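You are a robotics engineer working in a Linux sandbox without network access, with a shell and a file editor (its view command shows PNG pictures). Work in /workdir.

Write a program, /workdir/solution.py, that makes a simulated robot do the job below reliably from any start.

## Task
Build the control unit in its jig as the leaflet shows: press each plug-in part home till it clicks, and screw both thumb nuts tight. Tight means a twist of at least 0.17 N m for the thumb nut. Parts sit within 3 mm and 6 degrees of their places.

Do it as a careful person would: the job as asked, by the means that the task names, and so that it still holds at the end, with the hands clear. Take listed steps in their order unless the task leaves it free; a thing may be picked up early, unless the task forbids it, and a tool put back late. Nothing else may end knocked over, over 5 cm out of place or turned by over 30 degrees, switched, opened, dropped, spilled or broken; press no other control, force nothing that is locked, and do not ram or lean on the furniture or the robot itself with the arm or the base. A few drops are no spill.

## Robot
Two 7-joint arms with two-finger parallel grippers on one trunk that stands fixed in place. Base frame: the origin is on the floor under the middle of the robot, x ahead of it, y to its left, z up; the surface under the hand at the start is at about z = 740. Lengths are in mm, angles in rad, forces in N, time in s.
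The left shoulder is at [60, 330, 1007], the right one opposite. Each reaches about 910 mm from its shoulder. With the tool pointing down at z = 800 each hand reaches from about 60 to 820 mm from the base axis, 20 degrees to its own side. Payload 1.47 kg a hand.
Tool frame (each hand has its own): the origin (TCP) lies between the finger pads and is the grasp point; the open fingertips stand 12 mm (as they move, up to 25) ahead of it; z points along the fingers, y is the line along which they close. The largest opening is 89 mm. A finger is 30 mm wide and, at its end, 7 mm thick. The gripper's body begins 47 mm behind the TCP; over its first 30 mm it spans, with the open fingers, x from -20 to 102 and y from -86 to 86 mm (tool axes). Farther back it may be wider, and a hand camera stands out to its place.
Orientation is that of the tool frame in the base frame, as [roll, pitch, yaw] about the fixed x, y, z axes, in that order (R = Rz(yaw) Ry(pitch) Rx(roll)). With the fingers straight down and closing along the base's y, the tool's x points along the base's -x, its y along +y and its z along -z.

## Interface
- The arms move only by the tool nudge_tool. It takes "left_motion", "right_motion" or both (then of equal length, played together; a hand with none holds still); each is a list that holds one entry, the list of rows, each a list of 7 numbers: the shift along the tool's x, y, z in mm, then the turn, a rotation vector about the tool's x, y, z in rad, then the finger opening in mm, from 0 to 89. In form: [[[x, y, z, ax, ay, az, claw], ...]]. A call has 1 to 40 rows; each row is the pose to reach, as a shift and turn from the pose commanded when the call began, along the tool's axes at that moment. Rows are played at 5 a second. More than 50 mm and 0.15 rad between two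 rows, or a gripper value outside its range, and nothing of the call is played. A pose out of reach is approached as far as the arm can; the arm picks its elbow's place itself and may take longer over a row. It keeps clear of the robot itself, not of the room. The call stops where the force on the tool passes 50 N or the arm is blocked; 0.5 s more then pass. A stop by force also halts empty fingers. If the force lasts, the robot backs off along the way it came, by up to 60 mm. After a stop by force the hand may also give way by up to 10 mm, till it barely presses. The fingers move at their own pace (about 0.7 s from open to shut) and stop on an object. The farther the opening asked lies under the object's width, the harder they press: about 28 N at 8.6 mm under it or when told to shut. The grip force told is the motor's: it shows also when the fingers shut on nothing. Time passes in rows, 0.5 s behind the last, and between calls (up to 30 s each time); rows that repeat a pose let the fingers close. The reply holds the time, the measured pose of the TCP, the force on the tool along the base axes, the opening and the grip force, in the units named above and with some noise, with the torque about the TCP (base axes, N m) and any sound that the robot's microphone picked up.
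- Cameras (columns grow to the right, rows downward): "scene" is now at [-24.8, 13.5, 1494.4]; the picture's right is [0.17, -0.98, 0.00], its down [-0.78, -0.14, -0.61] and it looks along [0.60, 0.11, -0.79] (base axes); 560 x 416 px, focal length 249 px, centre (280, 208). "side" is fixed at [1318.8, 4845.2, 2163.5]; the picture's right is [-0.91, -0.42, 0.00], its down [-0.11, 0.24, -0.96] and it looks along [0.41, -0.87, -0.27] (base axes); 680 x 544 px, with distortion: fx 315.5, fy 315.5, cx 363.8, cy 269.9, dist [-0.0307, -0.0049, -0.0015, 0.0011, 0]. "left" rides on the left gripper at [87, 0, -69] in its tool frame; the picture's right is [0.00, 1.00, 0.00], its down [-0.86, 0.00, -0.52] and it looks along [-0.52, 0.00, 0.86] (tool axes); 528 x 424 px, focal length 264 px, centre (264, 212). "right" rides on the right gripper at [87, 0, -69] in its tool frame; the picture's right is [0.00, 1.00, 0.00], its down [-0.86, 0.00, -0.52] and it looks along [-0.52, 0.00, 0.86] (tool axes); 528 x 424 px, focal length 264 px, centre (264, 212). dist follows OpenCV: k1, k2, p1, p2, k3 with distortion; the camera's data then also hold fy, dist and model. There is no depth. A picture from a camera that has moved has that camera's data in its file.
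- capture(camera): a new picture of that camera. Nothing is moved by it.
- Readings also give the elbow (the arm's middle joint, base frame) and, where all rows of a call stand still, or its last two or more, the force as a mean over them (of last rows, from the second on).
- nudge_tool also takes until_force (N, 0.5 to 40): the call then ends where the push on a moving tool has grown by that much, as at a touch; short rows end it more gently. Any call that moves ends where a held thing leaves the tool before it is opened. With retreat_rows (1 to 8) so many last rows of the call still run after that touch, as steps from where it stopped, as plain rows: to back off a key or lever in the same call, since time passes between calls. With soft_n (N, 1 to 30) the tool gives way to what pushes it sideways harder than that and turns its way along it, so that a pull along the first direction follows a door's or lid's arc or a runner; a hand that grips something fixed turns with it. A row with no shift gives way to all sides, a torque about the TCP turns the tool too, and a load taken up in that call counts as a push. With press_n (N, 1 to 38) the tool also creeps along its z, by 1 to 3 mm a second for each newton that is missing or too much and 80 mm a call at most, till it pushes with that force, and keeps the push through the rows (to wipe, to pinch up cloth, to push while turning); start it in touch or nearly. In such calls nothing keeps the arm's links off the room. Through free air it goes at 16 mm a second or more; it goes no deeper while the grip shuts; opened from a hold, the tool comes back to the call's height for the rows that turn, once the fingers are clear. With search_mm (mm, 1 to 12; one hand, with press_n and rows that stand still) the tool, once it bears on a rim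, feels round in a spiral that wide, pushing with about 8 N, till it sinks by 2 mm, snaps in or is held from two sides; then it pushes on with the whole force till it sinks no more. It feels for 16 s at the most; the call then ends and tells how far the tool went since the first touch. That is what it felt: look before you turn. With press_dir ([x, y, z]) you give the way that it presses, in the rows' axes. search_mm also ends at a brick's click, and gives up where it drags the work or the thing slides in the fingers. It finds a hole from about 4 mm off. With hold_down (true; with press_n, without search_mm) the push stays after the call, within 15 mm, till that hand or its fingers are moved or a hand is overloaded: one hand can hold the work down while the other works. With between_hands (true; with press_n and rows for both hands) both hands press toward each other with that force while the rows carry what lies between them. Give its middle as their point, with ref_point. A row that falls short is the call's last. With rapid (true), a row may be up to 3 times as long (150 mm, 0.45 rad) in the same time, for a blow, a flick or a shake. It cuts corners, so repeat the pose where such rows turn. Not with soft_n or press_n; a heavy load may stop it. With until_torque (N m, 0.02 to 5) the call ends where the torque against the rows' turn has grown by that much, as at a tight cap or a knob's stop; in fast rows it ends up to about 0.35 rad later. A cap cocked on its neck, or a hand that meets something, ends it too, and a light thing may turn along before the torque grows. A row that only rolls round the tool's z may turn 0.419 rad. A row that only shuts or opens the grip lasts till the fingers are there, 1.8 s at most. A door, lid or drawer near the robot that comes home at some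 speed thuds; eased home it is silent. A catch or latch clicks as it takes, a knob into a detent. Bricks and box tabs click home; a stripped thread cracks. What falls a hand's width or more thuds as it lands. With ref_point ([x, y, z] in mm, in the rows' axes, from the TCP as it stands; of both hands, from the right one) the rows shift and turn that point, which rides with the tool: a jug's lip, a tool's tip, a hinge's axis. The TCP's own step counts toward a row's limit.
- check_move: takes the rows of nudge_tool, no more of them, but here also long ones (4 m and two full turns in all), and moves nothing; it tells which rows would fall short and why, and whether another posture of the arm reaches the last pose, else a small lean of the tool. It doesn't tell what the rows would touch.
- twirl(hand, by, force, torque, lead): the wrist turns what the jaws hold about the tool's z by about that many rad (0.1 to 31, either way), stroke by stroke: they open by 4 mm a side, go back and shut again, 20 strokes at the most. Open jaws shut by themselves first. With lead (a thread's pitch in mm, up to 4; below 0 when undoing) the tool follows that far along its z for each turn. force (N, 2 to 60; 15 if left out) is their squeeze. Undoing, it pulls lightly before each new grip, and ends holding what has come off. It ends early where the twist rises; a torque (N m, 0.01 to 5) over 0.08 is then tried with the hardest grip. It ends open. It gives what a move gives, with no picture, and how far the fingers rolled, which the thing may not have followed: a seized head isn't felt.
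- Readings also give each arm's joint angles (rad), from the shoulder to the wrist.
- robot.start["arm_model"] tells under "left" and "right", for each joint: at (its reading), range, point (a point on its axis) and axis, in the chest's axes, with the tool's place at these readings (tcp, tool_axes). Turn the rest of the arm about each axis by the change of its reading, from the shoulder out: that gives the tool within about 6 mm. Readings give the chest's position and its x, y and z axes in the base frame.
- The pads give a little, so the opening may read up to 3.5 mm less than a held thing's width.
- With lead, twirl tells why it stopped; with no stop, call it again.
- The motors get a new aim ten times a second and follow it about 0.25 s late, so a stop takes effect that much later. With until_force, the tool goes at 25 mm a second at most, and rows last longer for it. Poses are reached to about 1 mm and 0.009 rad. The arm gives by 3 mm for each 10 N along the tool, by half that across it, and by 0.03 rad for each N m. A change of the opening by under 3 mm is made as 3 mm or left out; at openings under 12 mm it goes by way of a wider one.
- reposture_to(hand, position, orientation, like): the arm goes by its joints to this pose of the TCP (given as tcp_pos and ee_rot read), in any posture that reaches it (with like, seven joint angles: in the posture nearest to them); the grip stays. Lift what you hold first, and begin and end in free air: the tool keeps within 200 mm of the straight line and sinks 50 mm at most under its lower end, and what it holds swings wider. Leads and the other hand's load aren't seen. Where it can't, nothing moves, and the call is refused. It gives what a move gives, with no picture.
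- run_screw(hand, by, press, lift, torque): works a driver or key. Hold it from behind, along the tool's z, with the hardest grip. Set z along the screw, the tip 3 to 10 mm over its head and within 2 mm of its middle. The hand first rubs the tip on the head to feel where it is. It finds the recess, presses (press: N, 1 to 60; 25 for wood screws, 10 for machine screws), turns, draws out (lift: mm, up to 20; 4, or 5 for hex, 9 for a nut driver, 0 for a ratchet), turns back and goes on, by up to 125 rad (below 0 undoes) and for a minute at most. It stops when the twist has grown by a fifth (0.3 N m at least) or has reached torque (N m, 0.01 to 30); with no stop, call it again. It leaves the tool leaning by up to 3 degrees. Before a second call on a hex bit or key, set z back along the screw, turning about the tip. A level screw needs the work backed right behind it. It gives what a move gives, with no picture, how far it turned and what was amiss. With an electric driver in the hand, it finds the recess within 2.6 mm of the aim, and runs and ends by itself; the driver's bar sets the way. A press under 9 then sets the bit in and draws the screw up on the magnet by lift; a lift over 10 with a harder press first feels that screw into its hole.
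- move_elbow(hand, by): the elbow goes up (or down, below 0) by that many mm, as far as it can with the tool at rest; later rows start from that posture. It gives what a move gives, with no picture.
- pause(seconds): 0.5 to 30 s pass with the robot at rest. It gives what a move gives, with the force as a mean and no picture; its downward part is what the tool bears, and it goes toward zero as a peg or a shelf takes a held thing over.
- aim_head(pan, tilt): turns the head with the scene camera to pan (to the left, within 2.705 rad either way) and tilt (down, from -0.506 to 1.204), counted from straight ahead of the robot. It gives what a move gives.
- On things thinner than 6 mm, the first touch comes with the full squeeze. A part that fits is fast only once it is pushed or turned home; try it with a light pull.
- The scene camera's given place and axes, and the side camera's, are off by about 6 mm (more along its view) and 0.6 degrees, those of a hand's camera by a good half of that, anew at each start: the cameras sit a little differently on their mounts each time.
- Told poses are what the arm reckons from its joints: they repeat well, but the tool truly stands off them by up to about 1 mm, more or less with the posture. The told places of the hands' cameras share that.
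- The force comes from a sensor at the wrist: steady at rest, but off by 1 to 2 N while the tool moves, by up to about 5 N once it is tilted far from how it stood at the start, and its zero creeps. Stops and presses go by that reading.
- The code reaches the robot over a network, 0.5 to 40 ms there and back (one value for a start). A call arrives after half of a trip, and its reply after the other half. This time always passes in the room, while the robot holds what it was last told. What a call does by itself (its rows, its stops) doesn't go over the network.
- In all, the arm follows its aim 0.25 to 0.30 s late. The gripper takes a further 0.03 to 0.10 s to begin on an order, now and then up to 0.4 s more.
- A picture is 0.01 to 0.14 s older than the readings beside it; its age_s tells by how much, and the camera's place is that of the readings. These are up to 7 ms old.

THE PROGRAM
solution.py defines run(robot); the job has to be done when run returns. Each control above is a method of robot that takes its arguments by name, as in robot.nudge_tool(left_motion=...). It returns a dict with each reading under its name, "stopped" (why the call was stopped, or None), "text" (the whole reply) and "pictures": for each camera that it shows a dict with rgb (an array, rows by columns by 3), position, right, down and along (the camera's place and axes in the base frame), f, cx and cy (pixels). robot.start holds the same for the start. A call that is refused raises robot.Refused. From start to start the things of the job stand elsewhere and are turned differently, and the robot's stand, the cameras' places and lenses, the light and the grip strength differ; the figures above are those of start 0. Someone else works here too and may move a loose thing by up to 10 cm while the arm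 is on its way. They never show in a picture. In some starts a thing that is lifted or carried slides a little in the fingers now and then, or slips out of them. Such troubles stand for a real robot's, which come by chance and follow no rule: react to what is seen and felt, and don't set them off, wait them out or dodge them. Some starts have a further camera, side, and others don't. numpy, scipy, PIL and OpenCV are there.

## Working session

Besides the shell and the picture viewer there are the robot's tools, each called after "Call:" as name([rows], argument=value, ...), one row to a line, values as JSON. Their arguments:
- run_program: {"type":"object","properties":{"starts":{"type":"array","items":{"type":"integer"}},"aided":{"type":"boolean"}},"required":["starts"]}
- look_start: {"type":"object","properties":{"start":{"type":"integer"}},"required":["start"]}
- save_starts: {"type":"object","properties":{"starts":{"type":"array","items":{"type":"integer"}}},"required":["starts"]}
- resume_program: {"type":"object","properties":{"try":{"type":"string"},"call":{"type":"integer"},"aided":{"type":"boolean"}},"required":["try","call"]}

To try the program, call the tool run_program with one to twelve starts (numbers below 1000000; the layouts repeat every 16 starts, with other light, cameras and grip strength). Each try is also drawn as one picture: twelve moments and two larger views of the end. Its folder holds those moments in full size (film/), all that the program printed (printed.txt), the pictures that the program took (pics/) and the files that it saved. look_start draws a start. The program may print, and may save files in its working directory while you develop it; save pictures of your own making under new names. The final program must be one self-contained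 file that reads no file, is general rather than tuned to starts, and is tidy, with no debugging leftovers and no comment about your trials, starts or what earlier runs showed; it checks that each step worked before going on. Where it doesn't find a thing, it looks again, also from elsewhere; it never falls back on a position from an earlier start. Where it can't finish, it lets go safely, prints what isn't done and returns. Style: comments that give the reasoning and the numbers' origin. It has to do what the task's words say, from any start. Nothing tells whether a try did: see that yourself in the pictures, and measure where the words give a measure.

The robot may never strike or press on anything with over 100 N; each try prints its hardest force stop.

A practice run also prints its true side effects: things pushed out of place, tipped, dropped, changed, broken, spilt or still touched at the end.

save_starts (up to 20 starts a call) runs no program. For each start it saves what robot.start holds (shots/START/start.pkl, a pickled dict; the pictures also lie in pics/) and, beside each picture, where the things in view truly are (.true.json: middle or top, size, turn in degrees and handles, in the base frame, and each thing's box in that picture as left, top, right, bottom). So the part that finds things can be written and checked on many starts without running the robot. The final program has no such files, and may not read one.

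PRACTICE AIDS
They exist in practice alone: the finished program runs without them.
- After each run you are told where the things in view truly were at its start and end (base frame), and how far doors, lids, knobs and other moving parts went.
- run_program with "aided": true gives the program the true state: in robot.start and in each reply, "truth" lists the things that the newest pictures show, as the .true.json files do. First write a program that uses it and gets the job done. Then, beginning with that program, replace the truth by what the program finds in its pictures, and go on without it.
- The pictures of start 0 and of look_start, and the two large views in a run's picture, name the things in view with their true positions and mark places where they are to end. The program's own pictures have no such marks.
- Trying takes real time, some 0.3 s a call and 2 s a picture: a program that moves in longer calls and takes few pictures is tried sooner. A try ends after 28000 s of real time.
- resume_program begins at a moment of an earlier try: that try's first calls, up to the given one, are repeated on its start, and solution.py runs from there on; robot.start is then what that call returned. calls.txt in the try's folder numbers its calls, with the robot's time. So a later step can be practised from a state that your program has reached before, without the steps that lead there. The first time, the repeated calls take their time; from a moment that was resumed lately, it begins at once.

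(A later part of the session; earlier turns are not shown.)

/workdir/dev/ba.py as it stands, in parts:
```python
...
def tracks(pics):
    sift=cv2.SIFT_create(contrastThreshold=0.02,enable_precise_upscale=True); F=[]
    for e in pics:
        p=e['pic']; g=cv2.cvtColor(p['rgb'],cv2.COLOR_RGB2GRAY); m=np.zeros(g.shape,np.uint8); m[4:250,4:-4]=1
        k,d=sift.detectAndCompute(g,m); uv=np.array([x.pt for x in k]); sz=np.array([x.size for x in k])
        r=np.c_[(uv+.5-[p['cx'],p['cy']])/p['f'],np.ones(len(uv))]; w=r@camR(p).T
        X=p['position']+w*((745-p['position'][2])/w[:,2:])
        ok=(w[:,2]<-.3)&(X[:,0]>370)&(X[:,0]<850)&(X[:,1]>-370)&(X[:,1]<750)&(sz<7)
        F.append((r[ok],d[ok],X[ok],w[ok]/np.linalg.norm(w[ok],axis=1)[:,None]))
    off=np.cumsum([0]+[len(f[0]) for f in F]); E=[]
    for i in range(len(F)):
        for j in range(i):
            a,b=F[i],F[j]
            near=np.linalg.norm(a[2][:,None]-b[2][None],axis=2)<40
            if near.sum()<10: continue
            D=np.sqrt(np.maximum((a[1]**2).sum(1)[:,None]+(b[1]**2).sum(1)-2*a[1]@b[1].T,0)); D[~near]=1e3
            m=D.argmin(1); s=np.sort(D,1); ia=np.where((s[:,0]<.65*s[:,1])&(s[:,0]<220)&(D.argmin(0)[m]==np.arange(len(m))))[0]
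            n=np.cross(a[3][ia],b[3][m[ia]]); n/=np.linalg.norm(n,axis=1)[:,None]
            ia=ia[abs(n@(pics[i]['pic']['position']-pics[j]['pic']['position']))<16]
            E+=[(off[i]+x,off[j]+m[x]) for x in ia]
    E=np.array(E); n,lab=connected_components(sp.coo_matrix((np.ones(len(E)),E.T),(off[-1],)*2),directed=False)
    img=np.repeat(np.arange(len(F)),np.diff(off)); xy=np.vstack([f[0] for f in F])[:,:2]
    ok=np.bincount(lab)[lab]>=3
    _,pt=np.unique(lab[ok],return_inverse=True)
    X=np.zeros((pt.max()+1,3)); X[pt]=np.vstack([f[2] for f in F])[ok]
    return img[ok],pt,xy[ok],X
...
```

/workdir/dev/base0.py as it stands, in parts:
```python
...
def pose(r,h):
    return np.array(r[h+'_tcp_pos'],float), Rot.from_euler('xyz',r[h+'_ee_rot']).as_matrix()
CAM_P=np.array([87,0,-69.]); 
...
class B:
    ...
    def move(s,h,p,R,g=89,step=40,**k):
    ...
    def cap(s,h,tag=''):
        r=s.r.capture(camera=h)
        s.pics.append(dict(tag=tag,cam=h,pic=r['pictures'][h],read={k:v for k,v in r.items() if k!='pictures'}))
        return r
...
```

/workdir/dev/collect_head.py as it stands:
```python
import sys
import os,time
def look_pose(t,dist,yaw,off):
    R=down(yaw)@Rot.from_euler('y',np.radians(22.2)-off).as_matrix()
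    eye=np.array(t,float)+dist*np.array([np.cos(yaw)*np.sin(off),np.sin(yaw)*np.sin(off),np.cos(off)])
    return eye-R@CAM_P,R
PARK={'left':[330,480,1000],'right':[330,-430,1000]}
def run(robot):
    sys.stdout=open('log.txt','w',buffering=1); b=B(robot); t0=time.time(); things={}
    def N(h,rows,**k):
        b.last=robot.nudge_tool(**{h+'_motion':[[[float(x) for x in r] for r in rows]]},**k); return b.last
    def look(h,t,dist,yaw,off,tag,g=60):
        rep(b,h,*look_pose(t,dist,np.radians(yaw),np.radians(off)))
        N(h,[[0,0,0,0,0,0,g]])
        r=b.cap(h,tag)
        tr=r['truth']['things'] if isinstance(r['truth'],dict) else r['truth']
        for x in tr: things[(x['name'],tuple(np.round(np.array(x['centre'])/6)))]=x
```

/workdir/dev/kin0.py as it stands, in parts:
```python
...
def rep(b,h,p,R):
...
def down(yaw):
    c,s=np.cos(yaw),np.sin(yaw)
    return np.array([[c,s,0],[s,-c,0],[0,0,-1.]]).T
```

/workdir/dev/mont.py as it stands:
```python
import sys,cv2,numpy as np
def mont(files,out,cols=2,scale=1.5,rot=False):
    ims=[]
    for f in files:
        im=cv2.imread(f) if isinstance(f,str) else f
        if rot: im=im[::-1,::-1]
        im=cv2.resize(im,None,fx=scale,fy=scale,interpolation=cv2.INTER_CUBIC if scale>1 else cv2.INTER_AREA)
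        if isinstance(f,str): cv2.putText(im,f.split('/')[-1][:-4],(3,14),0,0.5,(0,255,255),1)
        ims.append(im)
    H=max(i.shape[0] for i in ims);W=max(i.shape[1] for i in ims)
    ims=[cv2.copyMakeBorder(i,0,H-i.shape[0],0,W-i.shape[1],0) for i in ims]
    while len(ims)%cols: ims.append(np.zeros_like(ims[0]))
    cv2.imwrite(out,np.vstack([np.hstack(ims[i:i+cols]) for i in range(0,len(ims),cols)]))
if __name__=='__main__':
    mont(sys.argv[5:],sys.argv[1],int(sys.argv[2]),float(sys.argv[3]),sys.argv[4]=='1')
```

View /workdir/v/a.png

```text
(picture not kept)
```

```bash
cd /workdir; mkdir -p src; cat > src/00_head.py <<'E'
"""Build the control unit in its jig."""
import copy
import functools
import itertools

import cv2
import numpy as np
from scipy.spatial import ConvexHull
from scipy.spatial.transform import Rotation

E
cat > src/10_geom.py <<'E'

# ---------------------------------------------------------------------------
# Geometry. Poses are 4 x 4 matrices; lengths are in mm, angles in rad.
# ---------------------------------------------------------------------------
X, Y, Z = np.eye(3)


def turn(rotvec):
    return cv2.Rodrigues(np.asarray(rotvec, float))[0]


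def rotvec(R):
    return Rotation.from_matrix(R[:3, :3]).as_rotvec()


def pose(p=(0, 0, 0), R=np.eye(3)):
    T = np.eye(4)
    T[:3, :3], T[:3, 3] = R[:3, :3], p
    return T


def spin(vector):
    return pose(R=turn(vector))


def inv(T):
    return pose(-T[:3, :3].T @ T[:3, 3], T[:3, :3].T)


def at(T, points):
    return np.asarray(points, float) @ T[:3, :3].T + T[:3, 3]


def norm(v):
    return np.linalg.norm(v, axis=-1)


def unit(v):
    return v / np.maximum(norm(v), 1e-9)[..., None]


def heading(v):
    return np.arctan2(v[1], v[0])


def towards(yaw):
    return np.array([np.cos(yaw), np.sin(yaw), 0.0])


def wrap(angle):
    return (angle + np.pi) % (2 * np.pi) - np.pi


def align(a, b):
    """The smallest rotation that takes direction a to direction b."""
    axis = np.cross(a, b)
    return turn(unit(axis) * np.arctan2(norm(axis), a @ b))


def about(point, R):
    return pose(point - R @ point, R)


def apart(A, B):
    """Distance and angle between two poses."""
    return norm(A[:3, 3] - B[:3, 3]), norm(rotvec(A[:3, :3].T @ B[:3, :3]))


def box(x, y, wide, deep, low, high, bevel=0.0):
    """Corners of an upright box with its middle over (x, y)."""
    half = np.array([wide, deep, high - low]) / 2
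    insets = bevel * (1 - np.eye(3)) if bevel else np.zeros((1, 3))
    signs = np.array(list(itertools.product((-1, 1), repeat=3)))
    return (signs[:, None] * (half - insets)).reshape(-1, 3) + [x, y, (low + high) / 2]


def rod(x, y, diameter, low, high, bevel=0.0, sides=16):
    """Corners of a prism that stands for an upright cylinder."""
    angle = np.arange(sides) * 2 * np.pi / sides
    grow = 2 / (1 + np.cos(np.pi / sides))        # the same mean radius as the circle
    rings = {(bevel, low), (0.0, low + bevel), (0.0, high - bevel), (bevel, high)}
    return np.vstack([np.c_[x + (diameter / 2 - inset) * grow * np.cos(angle),
                            y + (diameter / 2 - inset) * grow * np.sin(angle),
                            np.full(sides, z)] for inset, z in sorted(rings)])


class Shape:
    """A rigid body made of convex solids, each given as (colour, corners)."""

    def __init__(self, solids):
        self.colours = [colour for colour, _ in solids]
        self.corners = [corners for _, corners in solids]
        self.points = np.vstack(self.corners)
        self.low, self.high = self.points.min(0), self.points.max(0)
        self.middle = (self.low + self.high) / 2
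        self.radius = norm(self.points - self.middle).max()
        self.centres = np.array([c.mean(0) for c in self.corners])
        self.radii = np.array([norm(c - c.mean(0)).max() for c in self.corners])
        self.planes, edges, owners = [], [], []
        for index, corners in enumerate(self.corners):
            hull = ConvexHull(corners)
            faces = hull.equations
            first = (abs(faces[:, None] - faces).max(2) < 1e-5).argmax(1)
            self.planes.append(faces[np.unique(first)])
            for i, k in zip(*np.nonzero(first[:, None] < first[hull.neighbors])):
                a, b = corners[np.delete(hull.simplices[i], k)]
                edges.append((a, b, faces[i, :3], faces[hull.neighbors[i, k], :3]))
                owners.append(index)
        self.edges, self.owners = np.array(edges), np.array(owners)

    def cast(self, origin, rays):
        """First hit of each ray, in ray lengths, and the solid hit (-1: none)."""
        depth, solid = np.full(len(rays), np.inf), np.full(len(rays), -1)
        to = self.centres - origin
        near = (to ** 2).sum(1) - (unit(rays) @ to.T) ** 2 <= self.radii ** 2 + 1e-6
        for index in np.flatnonzero(near.any(0)):
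            chosen, planes = np.flatnonzero(near[:, index]), self.planes[index]
            slope = planes[:, :3] @ rays[chosen].T + 1e-12
            cut = -(planes[:, :3] @ origin + planes[:, 3])[:, None] / slope
            enter = np.where(slope < 0, cut, 0).max(0)
            leave = np.where(slope > 0, cut, np.inf).min(0)
            hit = (enter < leave) & (enter < depth[chosen])
            depth[chosen[hit]], solid[chosen[hit]] = enter[hit], index
        return depth, solid

    def distance(self, points, limit):
        """How near the points come to the body (below 0: inside), up to limit."""
        points = points[((points > self.low - limit) & (points < self.high + limit)).all(1)]
        if not len(points):
            return limit
        spread = ((points ** 2).sum(1)[:, None] - 2 * points @ self.centres.T
                  + (self.centres ** 2).sum(1))
        near = spread < (self.radii + limit) ** 2
        for index in np.flatnonzero(near.any(0)):
            planes = self.planes[index]
            heights = planes[:, :3] @ points[near[:, index]].T + planes[:, 3:]
            limit = min(limit, heights.max(0).min())
        return limit

E
cat > src/30_vision.py <<'E'

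# ---------------------------------------------------------------------------
# Seeing: colours propose where a thing is, its edges say exactly where.
# ---------------------------------------------------------------------------
# Ranges of hue (degrees), saturation and brightness (the mat's is 1) of the
# materials, once a picture is balanced on the mat.
COLOURS = {
    "mat": ((190, 214), (0.2, 0.8), (0.25, 2)),
    "blue": ((215, 243), (0.62, 2), (0.25, 9)),
    "purple": ((246, 285), (0.45, 2), (0.2, 9)),
    "red": ((-18, 9), (0.55, 2), (0.2, 9)),
    "orange": ((10, 31), (0.5, 2), (0.18, 9)),
    "yellow": ((33, 70), (0.42, 2), (0.16, 9)),
    "green": ((95, 165), (0.5, 2), (0.15, 9)),
    "black": (None, (-1, 0.55), (-1, 0.42)),
    "white": (None, (-1, 0.24), (0.85, 9)),
    "grey": (None, (-1, 0.2), (0.4, 9)),
}
MAT_RGB = np.array([0.52, 0.78, 1.0])


def sample(image, pixels):
    flat = pixels.reshape(len(pixels), -1, 2).astype(np.float32)
    values = cv2.remap(image, flat, None, cv2.INTER_LINEAR, borderMode=cv2.BORDER_REPLICATE)
    return values.reshape(pixels.shape[:-1] + image.shape[2:])


class View:
    """One picture, its camera's pose, and the bodies that hide parts of it."""

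    def __init__(self, picture, T, blockers=()):
        self.T, self.blockers = T, list(blockers)
        self.f = picture["f"]
        self.centre = np.array([picture["cx"], picture["cy"]]) - 0.5
        self.size = np.array(picture["rgb"].shape[1::-1])
        self.raw = picture["rgb"]
        self.maps = {}

    @property
    def rgb(self):
        """The picture, scaled so that the blue mat has its standard colour."""
        if "rgb" not in self.maps:
            rgb = cv2.GaussianBlur(self.raw.astype(np.float32), (0, 0), 0.6)
            few = np.ascontiguousarray(rgb[::3, ::3])
            hue, sat, val = cv2.split(cv2.cvtColor(few, cv2.COLOR_RGB2HSV))
            mat = few[(abs(hue - 205) < 18) & (sat > 0.3) & (sat < 0.75) & (val > 70)]
            gain = np.full(3, 1 / 160)
            if len(mat) > 300:
                gain = MAT_RGB / np.median(mat[mat[:, 2] >= np.percentile(mat[:, 2], 30)], 0)
            self.maps["rgb"] = rgb * gain.astype(np.float32)
        return self.maps["rgb"]

    def odds(self, colour):
        """Per pixel: +1 well inside the colour's ranges, -1 well outside."""
        if colour not in self.maps:
            hue, sat, val = cv2.split(cv2.cvtColor(self.rgb, cv2.COLOR_RGB2HSV))
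            sat = sat * val / (val + 0.04)        # grain makes dark pixels look tinted
            hues, sats, vals = COLOURS[colour]
            inside = [(sat - sats[0]) / 0.08, (sats[1] - sat) / 0.08,
                      (val - vals[0]) / 0.07, (vals[1] - val) / 0.07]
            if hues:
                off = abs((hue - sum(hues) / 2 + 180) % 360 - 180)
                inside.append(((hues[1] - hues[0]) / 2 - off) / 3)
            self.maps[colour] = np.clip(np.min(inside, 0), -1, 1)
        return self.maps[colour]

    def within(self, frame):
        """The same view, with its poses told in another frame."""
        other = copy.copy(self)
        other.T = inv(frame) @ self.T
        other.blockers = [(shape, inv(frame) @ T) for shape, T in self.blockers]
        return other

    def pixels(self, points):
        local = (points - self.T[:3, 3]) @ self.T[:3, :3]
        return local[..., :2] / np.maximum(local[..., 2:], 1.0) * self.f + self.centre

    def rays(self, pixels):
        flat = (np.asarray(pixels, float) - self.centre) / self.f
        return flat @ self.T[:3, :2].T + self.T[:3, 2]

    def ground(self, pixels, z):
        rays = self.rays(pixels)
        return self.T[:3, 3] + rays * (z - self.T[2, 3]) / np.minimum(rays[..., 2:], -1e-3)

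    def sees(self, points, border=3):
        pixels = self.pixels(points)
        seen = ((pixels > border) & (pixels < self.size - 1 - border)).all(1)
        for shape, T in self.blockers:
            eye = at(inv(T), self.T[:3, 3])
            seen &= shape.cast(eye, at(inv(T), points) - eye)[0] > 0.997
        return seen


def outline(shape, T, view, spacing=2.5, creases=False):
    """Visible points on a body's contours: place, outward normal in the
    picture, and the solid they belong to."""
    eye = at(inv(T), view.T[:3, 3])
    a, b, left, right = shape.edges.transpose(1, 0, 2)
    facing = [(side * (eye - a)).sum(1) > 0 for side in (left, right)]
    contour = facing[0] != facing[1]
    wanted = contour | (creases & facing[0] & ((left * right).sum(1) < 0.5))
    length = np.minimum(norm(view.pixels(at(T, b)) - view.pixels(at(T, a))), 600) * wanted
    ends = np.cumsum(length)
    marks = np.arange(spacing / 2, ends[-1], spacing)
    edge = np.searchsorted(ends, marks)
    along = (b - a)[edge]
    local = b[edge] - along * ((ends[edge] - marks) / length[edge])[:, None]
    ray = local - eye
    out = unit(np.cross(along, ray))
    out *= np.sign((out * (left + right)[edge]).sum(1))[:, None]
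    out *= norm(ray)[:, None] / view.f            # about one pixel
    count = len(local)
    depth, solid = shape.cast(eye, np.vstack([ray + 0.05 * out, ray + 1.2 * out]))
    colours = np.array(shape.colours + ["air"])
    owner = shape.owners[edge]
    keep = depth[:count] > 0.997
    keep &= ~contour[edge] | (colours[solid[count:]] != colours[owner]) | creases
    points, out = at(T, local[keep]), out[keep] @ T[:3, :3].T
    seen = view.sees(np.vstack([points - 1.5 * out, points + 1.5 * out])).reshape(2, -1).all(0)
    normals = unit(out[seen] @ view.T[:3, :2])
    return points[seen], normals, np.where(contour[edge], owner, -1)[keep][seen]


def find_edges(view, pixels, normals, colours, reach):
    """Search along the normals for the likeliest step of colour. Returns its
    offset in pixels and a weight from 0 (nothing there) to 1."""
    steps = np.arange(-reach - 1.5, reach + 1.6, 0.5)
    line = pixels[:, None] + steps[:, None] * normals[:, None]
    side = (normals[:, ::-1] * [1, -1])[:, None]
    profile = sum(sample(view.rgb, line + k * side) for k in (-1, 0, 1)) / 3
    slope = norm(profile[:, 2:] - profile[:, :-2])
    before, peak, after = slope[:, :-2], slope[:, 1:-1], slope[:, 2:]
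    steps = steps[2:-2]
    strength = peak / (peak + 0.07)               # 0.07 a pixel: a faint but true edge
    score = np.log(peak + 0.02) - 0.8 * (steps / reach) ** 2
    for colour in set(colours) & set(COLOURS):
        # The body's own colour should end at the step.
        own = colours == colour
        score[own] += 0.25 * np.cumsum(sample(view.odds(colour), line[own]), 1)[:, 2:-2]
    crest = (peak >= before) & (peak > after)
    best = (np.arange(len(pixels)), np.where(crest, score, -99).argmax(1))
    bend = np.maximum(2 * peak - before - after, 1e-6)[best]
    offset = steps[best[1]] + np.clip(0.25 * (after - before)[best] / bend, -0.25, 0.25)
    return offset, strength[best] ** 2 * crest[best]


class Fit:
    """The pose that lays a body's contours on the edges in the views.

    slack holds how far the pose may be off along and about the axes of the
    views' frame; reaches is the search range (pixels) of each round."""

    def __init__(self, shape, T, views, slack, reaches=(4, 3, 2, 1.5), spacing=2.5,
                 creases=False):
        shapes = shape if isinstance(shape, list) else [shape] * len(views)
        stiffness, moved = np.diag(1 / np.square(slack)), np.zeros(6)
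        self.T, self.support, self.count = T, 0.0, 0
        for reach in reaches:
            pivot = at(self.T, shapes[0].middle)
            rows = [self._measure(s, view, pivot, reach, spacing, creases)
                    for s, view in zip(shapes, views)]
            slopes, offsets, weights = (np.concatenate(column) for column in zip(*rows))
            if len(offsets) < 8:
                self.support = 0.0
                return
            step = np.zeros(6)
            for scale in np.geomspace(reach, max(0.2 * reach, 0.45), 4):
                trust = weights / (1 + ((offsets - slopes @ step) / scale) ** 2) ** 2
                normal = slopes.T @ (slopes * trust[:, None]) + stiffness
                step = np.linalg.solve(normal, slopes.T @ (trust * offsets) - stiffness @ moved)
            moved += step
            self.T = pose(step[:3]) @ about(pivot, turn(step[3:])) @ self.T
            # support: the share of the contour that lies on a clear edge
            self.support = np.mean(weights * np.exp(-((offsets - slopes @ step) / 0.8) ** 2))
            self.count = len(offsets)

    def _measure(self, shape, view, pivot, reach, spacing, creases):
        points, normals, owners = outline(shape, self.T, view, spacing, creases)
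        if not len(points):
            return np.zeros((0, 6)), np.zeros(0), np.zeros(0)
        pixels = view.pixels(points)
        colours = np.array(shape.colours + ["crease"])[owners]
        offsets, weights = find_edges(view, pixels, normals, colours, reach)
        shift = np.stack([((view.pixels(points + 0.01 * axis) - pixels) * normals).sum(1) * 100
                          for axis in (X, Y, Z)], 1)
        return np.c_[shift, np.cross(points - pivot, shift)], offsets, weights

E
cat > dev/lib.py <<'E'
import glob,os,pickle,sys,time,json
for _f in sorted(glob.glob('/workdir/src/*.py')):
    exec(compile(open(_f).read(),_f,'exec'))
sys.path.insert(0,'/workdir/dev')
from mont import mont
np.set_printoptions(suppress=True,precision=2,linewidth=170)
def told_cam(p): return pose(p['position'],Rotation.from_matrix(np.array([p['right'],p['down'],p['along']]).T).as_matrix())
def told_tool(r,h): return pose(r[h+'_tcp_pos'],Rotation.from_euler('xyz',r[h+'_ee_rot']).as_matrix())
def overlay(view,bodies,centre=None,r=40,out=260,creases=False,gamma=.8,text=None):
    if centre is None: c=view.size/2; rx,ry=view.size/2; s=out/(2*rx)
    else: c=view.pixels(np.asarray(centre,float)); rx=ry=r; s=out/(2*r)
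    M=np.array([[s,0,-(c[0]-rx)*s],[0,s,-(c[1]-ry)*s]])
    im=cv2.warpAffine((255*(view.raw[...,::-1]/255.)**gamma).astype(np.uint8),M,(int(2*rx*s),int(2*ry*s)),flags=cv2.INTER_CUBIC)
    for sh,T in bodies:
        P,_,_=outline(sh,T,view,4/s,creases)
        for u in view.pixels(P):
            x,y=np.round(M@[*u,1]).astype(int)
            if 0<=x<im.shape[1]-1 and 0<=y<im.shape[0]: im[y,x:x+1]=(255,0,255) if im[y,x].mean()>110 else (0,255,0)
    if text: cv2.putText(im,text,(2,11),0,0.38,(0,255,255),1)
    return im
def refine_shape(make,p0,groups,creases=False,its=6,reach=(3,2,2,1.5,1.5,1.5),sig=1.0,verbose=True):
    """make(p)->Shape or func(view); groups: list of [T,views,slack]; joint Gauss-Newton on sizes and poses."""
    names=list(p0); p=np.array([p0[k] for k in names],float); pi=p.copy()
    for it in range(its):
        cache={}
        def shapes(v):
            key=getattr(v,'key',None)
            if key not in cache:
                mk=lambda q:(make(dict(zip(names,q))) if key is None else make(dict(zip(names,q)),key))
                base=mk(p); S=Shape(base); dv=[(np.vstack([c for _,c in mk(p+.01*np.eye(len(p))[i])])-S.points)/.01 for i in range(len(p))]
                cache[key]=S,np.array(dv)
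            return cache[key]
        H=np.eye(len(p))/sig**2; g=-(p-pi)/sig**2; sup=[]
        for G in groups:
            T,views,slack=G[:3]
            F=Fit([shapes(v)[0] for v in views],T,views,slack,(reach[it],reach[it]),2.0,creases); G[0]=T=F.T; sup.append(F.support)
            A=[];B=[];O=[];W=[]
            for v in views:
                S,dv=shapes(v); P,N,own=outline(S,T,v,2.0,creases)
                if len(P)<3: continue
                J,o,w=F._measure(S,v,at(T,S.middle),reach[it],2.0,creases)
                L=at(inv(T),P); a,b=S.edges[:,0],S.edges[:,1]; ab=b-a
                t=np.clip(((L@ab.T)-(a*ab).sum(1))/(ab**2).sum(1),0,1)
                d2=(L**2).sum(1)[:,None]-2*L@a.T+(a**2).sum(1)-2*t*((L@ab.T)-(a*ab).sum(1))+t*t*(ab**2).sum(1)
                d2+=((own[:,None]>=0)&(own[:,None]!=S.owners))*9
                e=d2.argmin(1); t=t[np.arange(len(e)),e][:,None]
                so=np.repeat(np.arange(len(S.corners)),[len(c) for c in S.corners])
                ue,back=np.unique(e,return_inverse=True)
                idx=lambda q:(norm(q[ue][:,None]-S.points)+(so!=S.owners[ue][:,None])).argmin(1)[back]
                D=dv[:,idx(a)]*(1-t)+dv[:,idx(b)]*t
                A.append(np.einsum('knj,nj->nk',D,J[:,:3]@T[:3,:3]));B.append(J);O.append(o);W.append(w/(1+(o/(.4*reach[it]))**2)**2)
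            if not A: continue
            A,B,O,W=map(np.concatenate,(A,B,O,W))
            Hb=np.linalg.inv(B.T@(B*W[:,None])+np.diag(1/np.square(slack))); AB=A.T@(B*W[:,None])
            H+=A.T@(A*W[:,None])-AB@Hb@AB.T; g+=A.T@(W*O)-AB@Hb@(B.T@(W*O))
        p+=np.linalg.solve(H,g)*1.3
    sd=np.sqrt(np.diag(np.linalg.inv(H)))
    if verbose: print(' '.join(f'{k}={v:.2f}'+('?' if s>.25 else '') for k,v,s in zip(names,p,sd)),'| support',np.round(sup,2))
    return dict(zip(names,p))
E
cat > dev/fing.py <<'E'
from lib import *
def plate(y0,y1,w,lo,hi,r):
    xz=[(s*(w/2-r*(1-np.cos(a))),hi-r*(1-np.sin(a))) for s in (-1,1) for a in (0,np.pi/4,np.pi/2)]+[(s*w/2,lo) for s in (-1,1)]
    return np.array([(x,y,z) for x,z in xz for y in (y0,y1)])
def make(p,gap):
    tip=np.sqrt(55**2-(gap/2-9)**2)-29.85; S=[]
    for s in (-1,1):
        g=gap/2+p['g']
        S+=[('black',plate(s*g,s*(g+p['t0']),p['w0'],tip-40,tip+p['e0'],p['r0'])),('black',plate(s*(g+p['t0']),s*(g+p['t1']),p['w1'],tip-43,tip+p['e1'],p['r1'])),
            ('black',plate(s*(g+p['t1']),s*(g+p['t2']),p['w2'],tip-43,tip+p['e2'],p['r2']))]
    return S
def links(gap):
    tip=np.sqrt(55**2-(gap/2-9)**2)-29.85
    return Shape([('x',box(0,0,44,200,-47,tip-33))])
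groups=[]
for s in (16,17,18):
    D=pickle.load(open(f'runs/004_start{s}/data.pkl','rb')); d,Pc,Rc=pickle.load(open(f'runs/004_start{s}/ba.pkl','rb'))
    pics=[e for e in D['pics'] if e['cam']!='scene']
    for k,h in enumerate(('left','right')):
        E=[e for e in pics if e['cam']==h]
        M=[inv(told_tool(e['read'],h))@told_cam(e['pic']) for e in E]
        mount=pose(np.mean([m[:3,3] for m in M],0),Rotation.from_matrix([m[:3,:3] for m in M]).mean().as_matrix())
        true=mount@pose(d[k,:3],turn(d[k,3:6]))
        print(s,h,'told',mount[:3,3],np.std([m[:3,3] for m in M],0),Rotation.from_matrix(mount[:3,:3]).as_euler('xyz')*1e3,'BA',true[:3,3],Rotation.from_matrix(true[:3,:3]).as_euler('xyz')*1e3,{e['read'][h+'_finger_gap'] for e in E})
        V=[]
        for e in E[1:7]:
            g=e['read'][h+'_finger_gap']; v=View(e['pic'],true,[(links(g),np.eye(4))]); v.key=g; V.append(v)
        groups.append([np.eye(4),V,[.002]*3+[1e-5]*3])
p=dict(g=0,t0=2,t1=7,t2=13,w0=30,w1=32,w2=14,e0=0,e1=1,e2=-8,r0=3,r1=3,r2=6)
p=refine_shape(make,p,groups,sig=.5)
ims=[]
for T,V,_ in groups:
    S=[Shape(make(p,v.key)) for v in V]
    F=Fit(S,np.eye(4),V,[3]*3+[1e-4]*3); print(F.T[:3,3],F.support)
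    ims.append(overlay(V[0],[(S[0],F.T)],[0,33,10],60,500,gamma=.5))
mont(ims[:2],'v/a.png',2,1.)
E
python3 dev/fing.py
```

```text
Traceback (most recent call last):
  File "/workdir/dev/fing.py", line 21, in <module>
    M=[inv(told_tool(e['read'],h))@told_cam(e['pic']) for e in E]
           ~~~~~~~~~^^^^^^^^^^^^^
  File "/workdir/dev/lib.py", line 8, in told_tool
    def told_tool(r,h): return pose(r[h+'_tcp_pos'],Rotation.from_euler('xyz',r[h+'_ee_rot']).as_matrix())
                                    ~^^^^^^^^^^^^^^
KeyError: 'left_tcp_pos'
```

View /workdir/v/a.png

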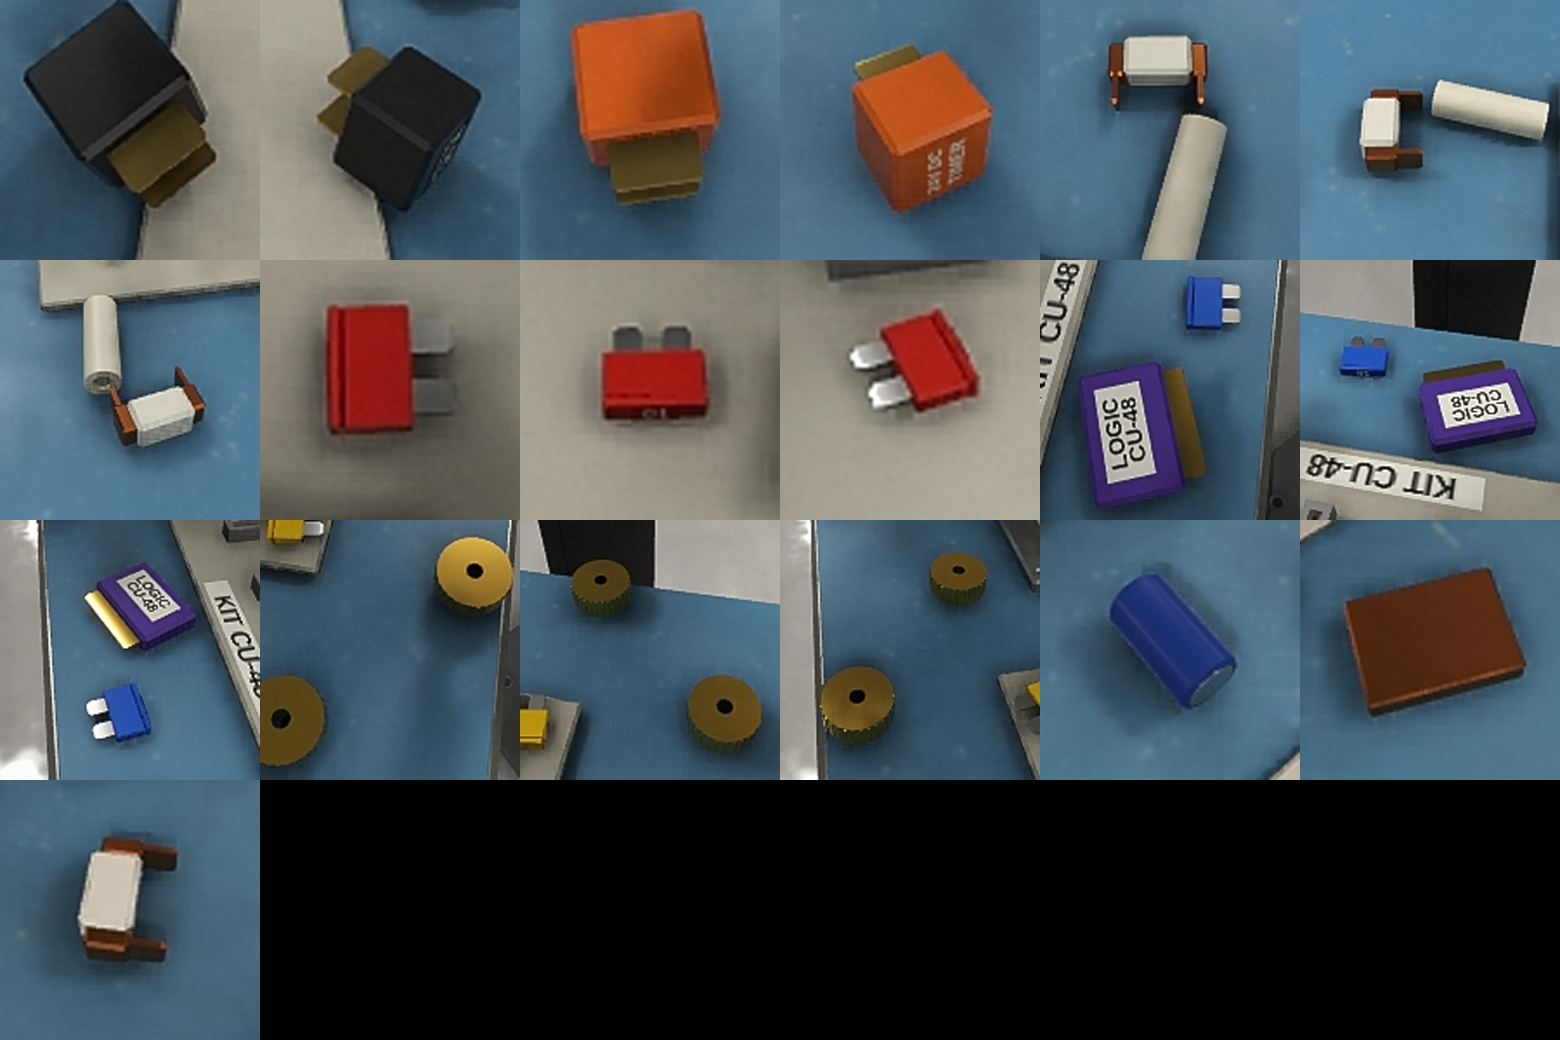

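```bash
cd /workdir; python3 - <<'E'
s=open('dev/fing.py').read()
s=s.replace("M=[inv(told_tool(e['read'],h))@told_cam(e['pic']) for e in E]","M=[inv(told_tool(D['start'],h))@told_cam(D['start']['pictures'][h])]")
s=s.replace(",{e['read'][h+'_finger_gap'] for e in E}","").replace("g=e['read'][h+'_finger_gap']","g=60.0").replace("np.std([m[:3,3] for m in M],0),","")
open('dev/fing.py','w').write(s)
E
python3 dev/fing.py; python3 - <<'E'
import pickle,cv2,numpy as np
ims=[pickle.load(open(f'/workdir/shots/{s}/start.pkl','rb'))['pictures'][h] for s in range(16) for h in ('left','right')]
print({i['f'] for i in ims},{i['rgb'].shape for i in ims})
m=np.mean([i['rgb'][255:,:,::-1] for i in ims],0)
m=cv2.resize((255*(m/255)**.5).astype(np.uint8),(1000,320))
cv2.imwrite('/workdir/v/a.png',np.vstack([cv2.imread('/workdir/v/a.png'),m]))
E
```

```text
16 left told [ 86.44   0.42 -69.43] [-543.58    1.06 1571.47] BA [ 84.74  -1.77 -70.23] [-545.93    4.22 1571.84]
16 right told [ 87.8    0.69 -68.4 ] [-542.61   -0.73 1570.31] BA [ 85.79  -0.04 -68.88] [-540.68    0.12 1576.72]
17 left told [ 86.1   -0.02 -69.8 ] [-544.14    1.48 1572.32] BA [ 83.02   1.82 -62.05] [-544.13    4.27 1573.67]
17 right told [ 87.26   1.41 -68.38] [-543.      2.04 1572.11] BA [ 87.95  -1.58 -63.77] [-545.32    2.72 1572.26]
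18 left told [ 86.5   -0.42 -69.7 ] [-543.33   -0.38 1570.3 ] BA [ 88.7    2.92 -74.36] [-542.28    3.89 1571.24]
18 right told [ 86.6    1.04 -68.5 ] [-542.89    0.88 1572.56] BA [ 84.12  -0.55 -70.55] [-536.75   -1.93 1571.8 ]
g=-0.06 t0=2.06 t1=6.77 t2=13.32 w0=29.97? w1=31.63? w2=14.24? e0=-0.77 e1=0.65? e2=-7.74? r0=3.03? r1=3.27? r2=5.55? | support [0.17 0.26 0.46 0.09 0.24 0.09]
[ 0.28  0.49 -1.06] 0.5176022886969479
[ 1.25  0.5  -1.1 ] 0.521916723079804
[-0.1   0.07 -0.34] 0.49227758306185254
[ 0.6   1.41 -0.22] 0.49782371871110126
[-0.27 -0.25 -1.25] 0.4630585445926691
[-0.13  0.89 -1.3 ] 0.5190599337167494
{264.5} {(424, 528, 3)}
```

View /workdir/v/a.png

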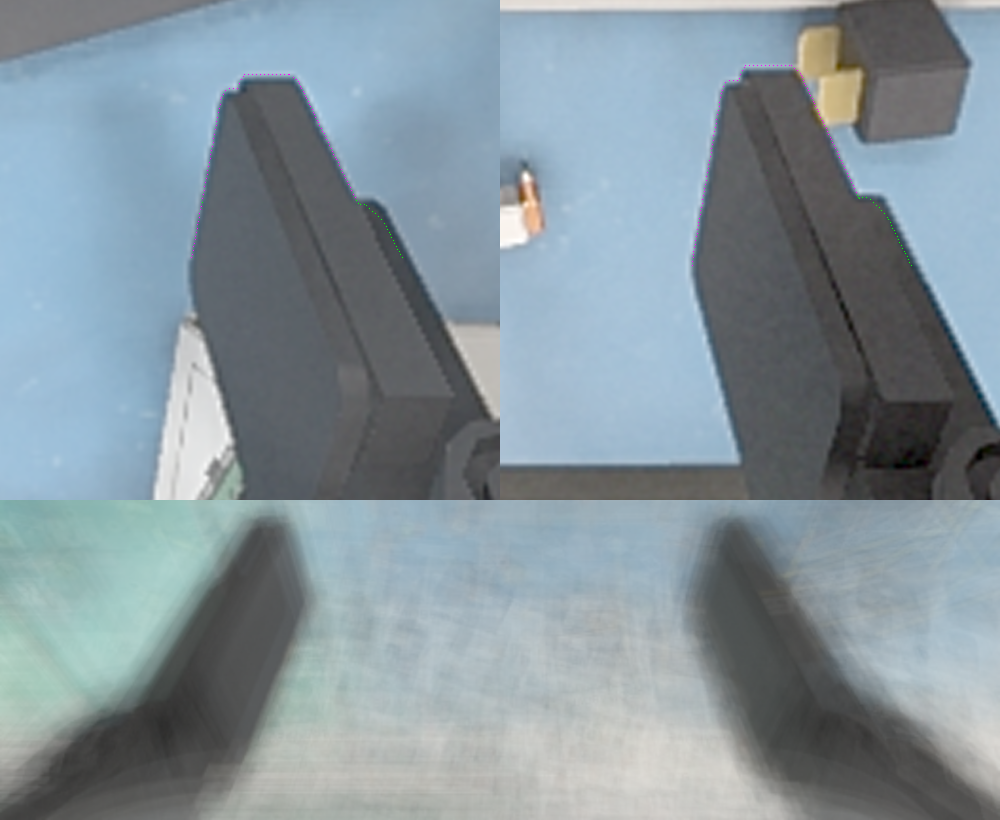

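```bash
cd /workdir; cat > dev/t1.py <<'E'
from lib import *
for n,p,e in (('081_left',[479.9,70.9,990.7],[2.356,0.004,0]),('085_left',[480.4,39.3,959.5],[2.356,0.004,0]),('088_left',[480.4,27.4,947.7],[2.356,0.004,0]),('082_right',[480.2,-14.2,934.3],[3.141,0.784,-1.571])):
    m=inv(pose(p,Rotation.from_euler('xyz',e).as_matrix()))@told_cam(json.load(open(f'runs/003_start0/pics/{n}.json')))
    print(n,m[:3,3],Rotation.from_matrix(m[:3,:3]).as_euler('xyz')*1e3)
M=[]
for s in range(16):
    d=pickle.load(open(f'shots/{s}/start.pkl','rb'))
    for h in ('left','right'):
        m=inv(told_tool(d,h))@told_cam(d['pictures'][h]); M.append(np.r_[m[:3,3],Rotation.from_matrix(m[:3,:3]).as_euler('xyz')*1e3])
M=np.array(M); print(M[::2].mean(0),M[::2].std(0)); print(M[1::2].mean(0),M[1::2].std(0))
E
python3 dev/t1.py
python3 - <<'E'
s=open('/workdir/dev/fing.py').read()
s=s.replace("return Shape([('x',box(0,0,44,200,-47,tip-33))])","return Shape([('x',box(0,0,34,200,-47,tip-41))])")
s=s.replace("        true=mount@","        mount=pose([87,0,-69],Rotation.from_euler('xyz',[-.5435,0,np.pi/2]).as_matrix())\n        true=mount@").replace("        print(s,h,","        if 0:print(s,h,")
open('/workdir/dev/fing.py','w').write(s)
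E
python3 dev/fing.py
```

```text
081_left [ 86.2    0.47 -69.61] [-543.34   -0.11 1571.62]
085_left [ 86.3    0.12 -69.12] [-544.07    0.7  1571.07]
088_left [ 86.3    0.26 -69.54] [-543.29    0.66 1571.35]
082_right [ 87.78  -0.98 -69.03] [-543.71   -1.55 1571.2 ]
[  86.78   -0.15  -69.57 -543.54    0.11 1570.7 ] [0.52 0.32 0.38 1.31 0.82 0.89]
[  86.54    0.43  -68.54 -543.44   -0.09 1571.04] [0.71 0.81 0.2  1.13 0.88 1.07]
g=0.31 t0=1.97 t1=6.67 t2=14.04 w0=30.59 w1=31.80? w2=14.00? e0=-0.43 e1=0.73? e2=-7.89? r0=2.85? r1=3.09? r2=5.76? | support [0.49 0.42 0.4  0.56 0.41 0.46]
[0.43 0.04 0.46] 0.5916157711781054
[-0.14 -0.21 -0.94] 0.636612053367081
[0.39 0.08 1.27] 0.6247564736014549
[-0.2  -0.05 -0.22] 0.6166820467422004
[-0.34  0.12 -0.01] 0.5001920690773076
[-0.24 -0.08 -1.01] 0.5818874303254066
```

```bash
cd /workdir; sed -i "s/read={k:v for k,v in r.items() if k!='pictures'}/read={k:v for k,v in s.last.items() if k not in ('pictures','truth','text')}/" dev/base0.py; cat dev/base0.py dev/kin0.py dev/collect_head.py > solution.py; cat >> solution.py <<'E'
    for h in PARK: rep(b,h,PARK[h],down(0))
    rng=np.random.default_rng(0)
    look('left',[527,569,750],160,100,22,'small',60)
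    last=np.zeros(3)
    for i in range(24):
        d=rng.uniform(-2,2,3) if i<16 else last+[.25,0,0]
        N('left',[[*(d-last),0,0,0,60]]); last=d; b.cap('left','small'); b.pics[-1]['d']=d
    p,R=pose(b.last,'left'); b.move('left',p+[0,0,70],R,60)
    for g,yaw,off,d in ((89,60,22,190),(60,0,30,200),(40,-60,15,190),(30,-120,35,200),(20,120,40,220),(12,90,5,190)):
        look('left',[527,569,750],d,yaw,off,'board',g)
    rep(b,'left',PARK['left'],down(0))
    for g,yaw,off,d in ((89,60,22,190),(60,0,30,200),(40,-60,15,190),(30,-120,35,200),(20,120,40,220),(12,90,5,190)):
        look('right',[500,-30,750],d,yaw,off,'tray',g)
    pickle.dump(dict(pics=b.pics,things=list(things.values()),start=robot.start),open('data.pkl','wb'))
E
```

```text
(no output)
```

Call:
run_program(starts=[0], aided=true)

```text
start 0: the program ran to its end; ended at 75 s after 91 calls; force stops 0; side effects: none; picture: runs/006_start0/film.png
truly, at the start (base frame, mm): copper block middle [724.0, 120.0, 744.0], turned -114.0 degrees; power board middle [527.0, 569.0, 752.0], turned -99.0 degrees; unit cover middle [746.0, 616.0, 769.0], turned -73.0 degrees; white spacer middle [453.0, -157.0, 746.0], turned 174.0 degrees; white spacer middle [738.0, 170.0, 761.0], turned 84.0 degrees; black relay middle [412.0, 326.0, 754.0], turned 117.0 degrees; orange relay middle [703.0, -208.0, 754.0], turned 108.0 degrees; black relay middle [676.0, -38.0, 759.0], turned 0.0 degrees; black relay middle [569.0, -142.0, 758.0], turned -84.0 degrees; yellow fuse middle [442.0, 111.0, 748.0], turned -170.0 degrees; red fuse middle [515.0, 15.0, 748.0], turned -168.0 degrees; green fuse middle [668.0, 286.0, 746.0], turned 0.0 degrees; blue fuse middle [386.0, -20.0, 742.0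], turned -173.0 degrees; bus link middle [468.0, -191.0, 746.0], turned 100.0 degrees; bus link middle [711.0, 235.0, 746.0], turned -138.0 degrees; logic module middle [402.0, 28.0, 744.0], turned 112.0 degrees
truly, at the end (base frame, mm): copper block middle [724.0, 120.0, 744.0], turned -114.0 degrees; power board middle [527.0, 569.0, 752.0], turned -99.0 degrees; unit cover middle [746.0, 616.0, 769.0], turned -73.0 degrees; white spacer middle [453.0, -157.0, 746.0], turned 174.0 degrees; black relay middle [412.0, 326.0, 754.0], turned 117.0 degrees; orange relay middle [703.0, -208.0, 754.0], turned 108.0 degrees; black relay middle [676.0, -38.0, 759.0], turned 0.0 degrees; black relay middle [569.0, -142.0, 758.0], turned -84.0 degrees; red fuse middle [515.0, 15.0, 748.0], turned -168.0 degrees; blue fuse middle [386.0, -20.0, 742.0], turned -173.0 degrees; bus link middle [468.0, -191.0, 746.0], turned 100.0 degrees; logic module middle [402.0, 28.0, 744.0], turned 112.0 degrees; blue capacitor middle [590.0, 129.0, 755.0], turned -12.0 degrees; thumb nut middle [377.0, 124.0, 747.0], turned 126.0 degrees; blue capacitor middle [711.0, 36.0, 749.0], turned -2.0 degrees; thumb nut middle [427.0, 181.0, 747.0], turned 66.0 degrees
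```

```bash
cd /workdir; cat > dev/t1.py <<'E'
from lib import *
D=pickle.load(open('runs/006_start0/data.pkl','rb'))
E=[e for e in D['pics'] if e['tag']=='small']
g0=cv2.cvtColor(E[0]['pic']['rgb'],7); m=np.zeros_like(g0); m[80:250,130:400]=1
p0=cv2.goodFeaturesToTrack(g0,150,.03,6,mask=m)
C0=told_cam(E[0]['pic']); mount=inv(told_tool(E[0]['read'],'left'))@C0
P=View(E[0]['pic'],C0).ground(p0[:,0],750)
out=[]
for e in E[1:]:
    p1,st,_=cv2.calcOpticalFlowPyrLK(g0,cv2.cvtColor(e['pic']['rgb'],7),p0,None)
    row=[]
    for T in (told_cam(e['pic']),told_tool(e['read'],'left')@mount,told_tool(E[0]['read'],'left')@pose(e['d'])@mount):
        row+=list(np.median(View(e['pic'],T).ground(p1[:,0],750)-P,0)[:2])
    out.append(row)
out=np.array(out); print('cam xy, tcp xy, commanded xy\n',out[:16].std(0)); print(out[14:])
for e in D['pics'][25:]:
    h=e['cam']; m=inv(told_tool(e['read'],h))@told_cam(e['pic']); print(h,m[:3,3],Rotation.from_matrix(m[:3,:3]).as_euler('xyz')*1e3,e['read'][h+'_finger_gap'])
E
python3 dev/t1.py
```

```text
cam xy, tcp xy, commanded xy
 [0.16 0.1  0.13 0.09 0.16 0.37]
[[-0.25  0.22  0.32  0.18 -0.23 -0.53]
 [-0.2   0.37  0.06  0.17  0.13  0.05]
 [-0.24  0.35  0.07  0.14 -0.02  0.37]
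 [-0.23  0.37  0.08  0.17 -0.04  0.61]
 [-0.17  0.37 -0.    0.04  0.3  -0.55]
 [-0.19  0.37 -0.04  0.11  0.16 -0.18]
 [-0.19  0.29 -0.04  0.04  0.13  0.06]
 [-0.2   0.31 -0.04  0.02  0.09  0.32]
 [-0.18  0.3  -0.03  0.02  0.04  0.56]
 [-0.2   0.21 -0.03  0.14  0.18 -0.27]]
left [ 86.11  -0.23 -69.93] [-543.05   -0.02 1570.37] 88.9
left [ 86.04  -0.05 -69.71] [-543.31    1.   1571.93] 60.1
left [ 86.68   0.45 -69.41] [-543.82    1.23 1572.24] 40.0
left [ 86.79   0.28 -69.82] [-542.35   -0.58 1571.18] 29.9
left [ 86.62  -0.43 -69.95] [-543.1    -0.03 1570.65] 20.0
left [ 86.63  -0.65 -69.85] [-542.74    0.19 1572.62] 12.1
right [ 86.54   1.33 -68.44] [-543.87    0.88 1572.77] 88.9
right [ 87.86   0.63 -68.35] [-544.78   -0.22 1571.19] 60.1
right [ 87.84  -0.77 -68.16] [-544.15   -0.61 1571.69] 40.0
right [ 87.07  -1.83 -68.35] [-544.      0.49 1571.45] 29.9
right [ 85.83   0.81 -67.71] [-545.01   -0.71 1570.56] 20.0
right [ 85.75   1.14 -68.42] [-542.89   -1.25 1571.45] 12.1
```

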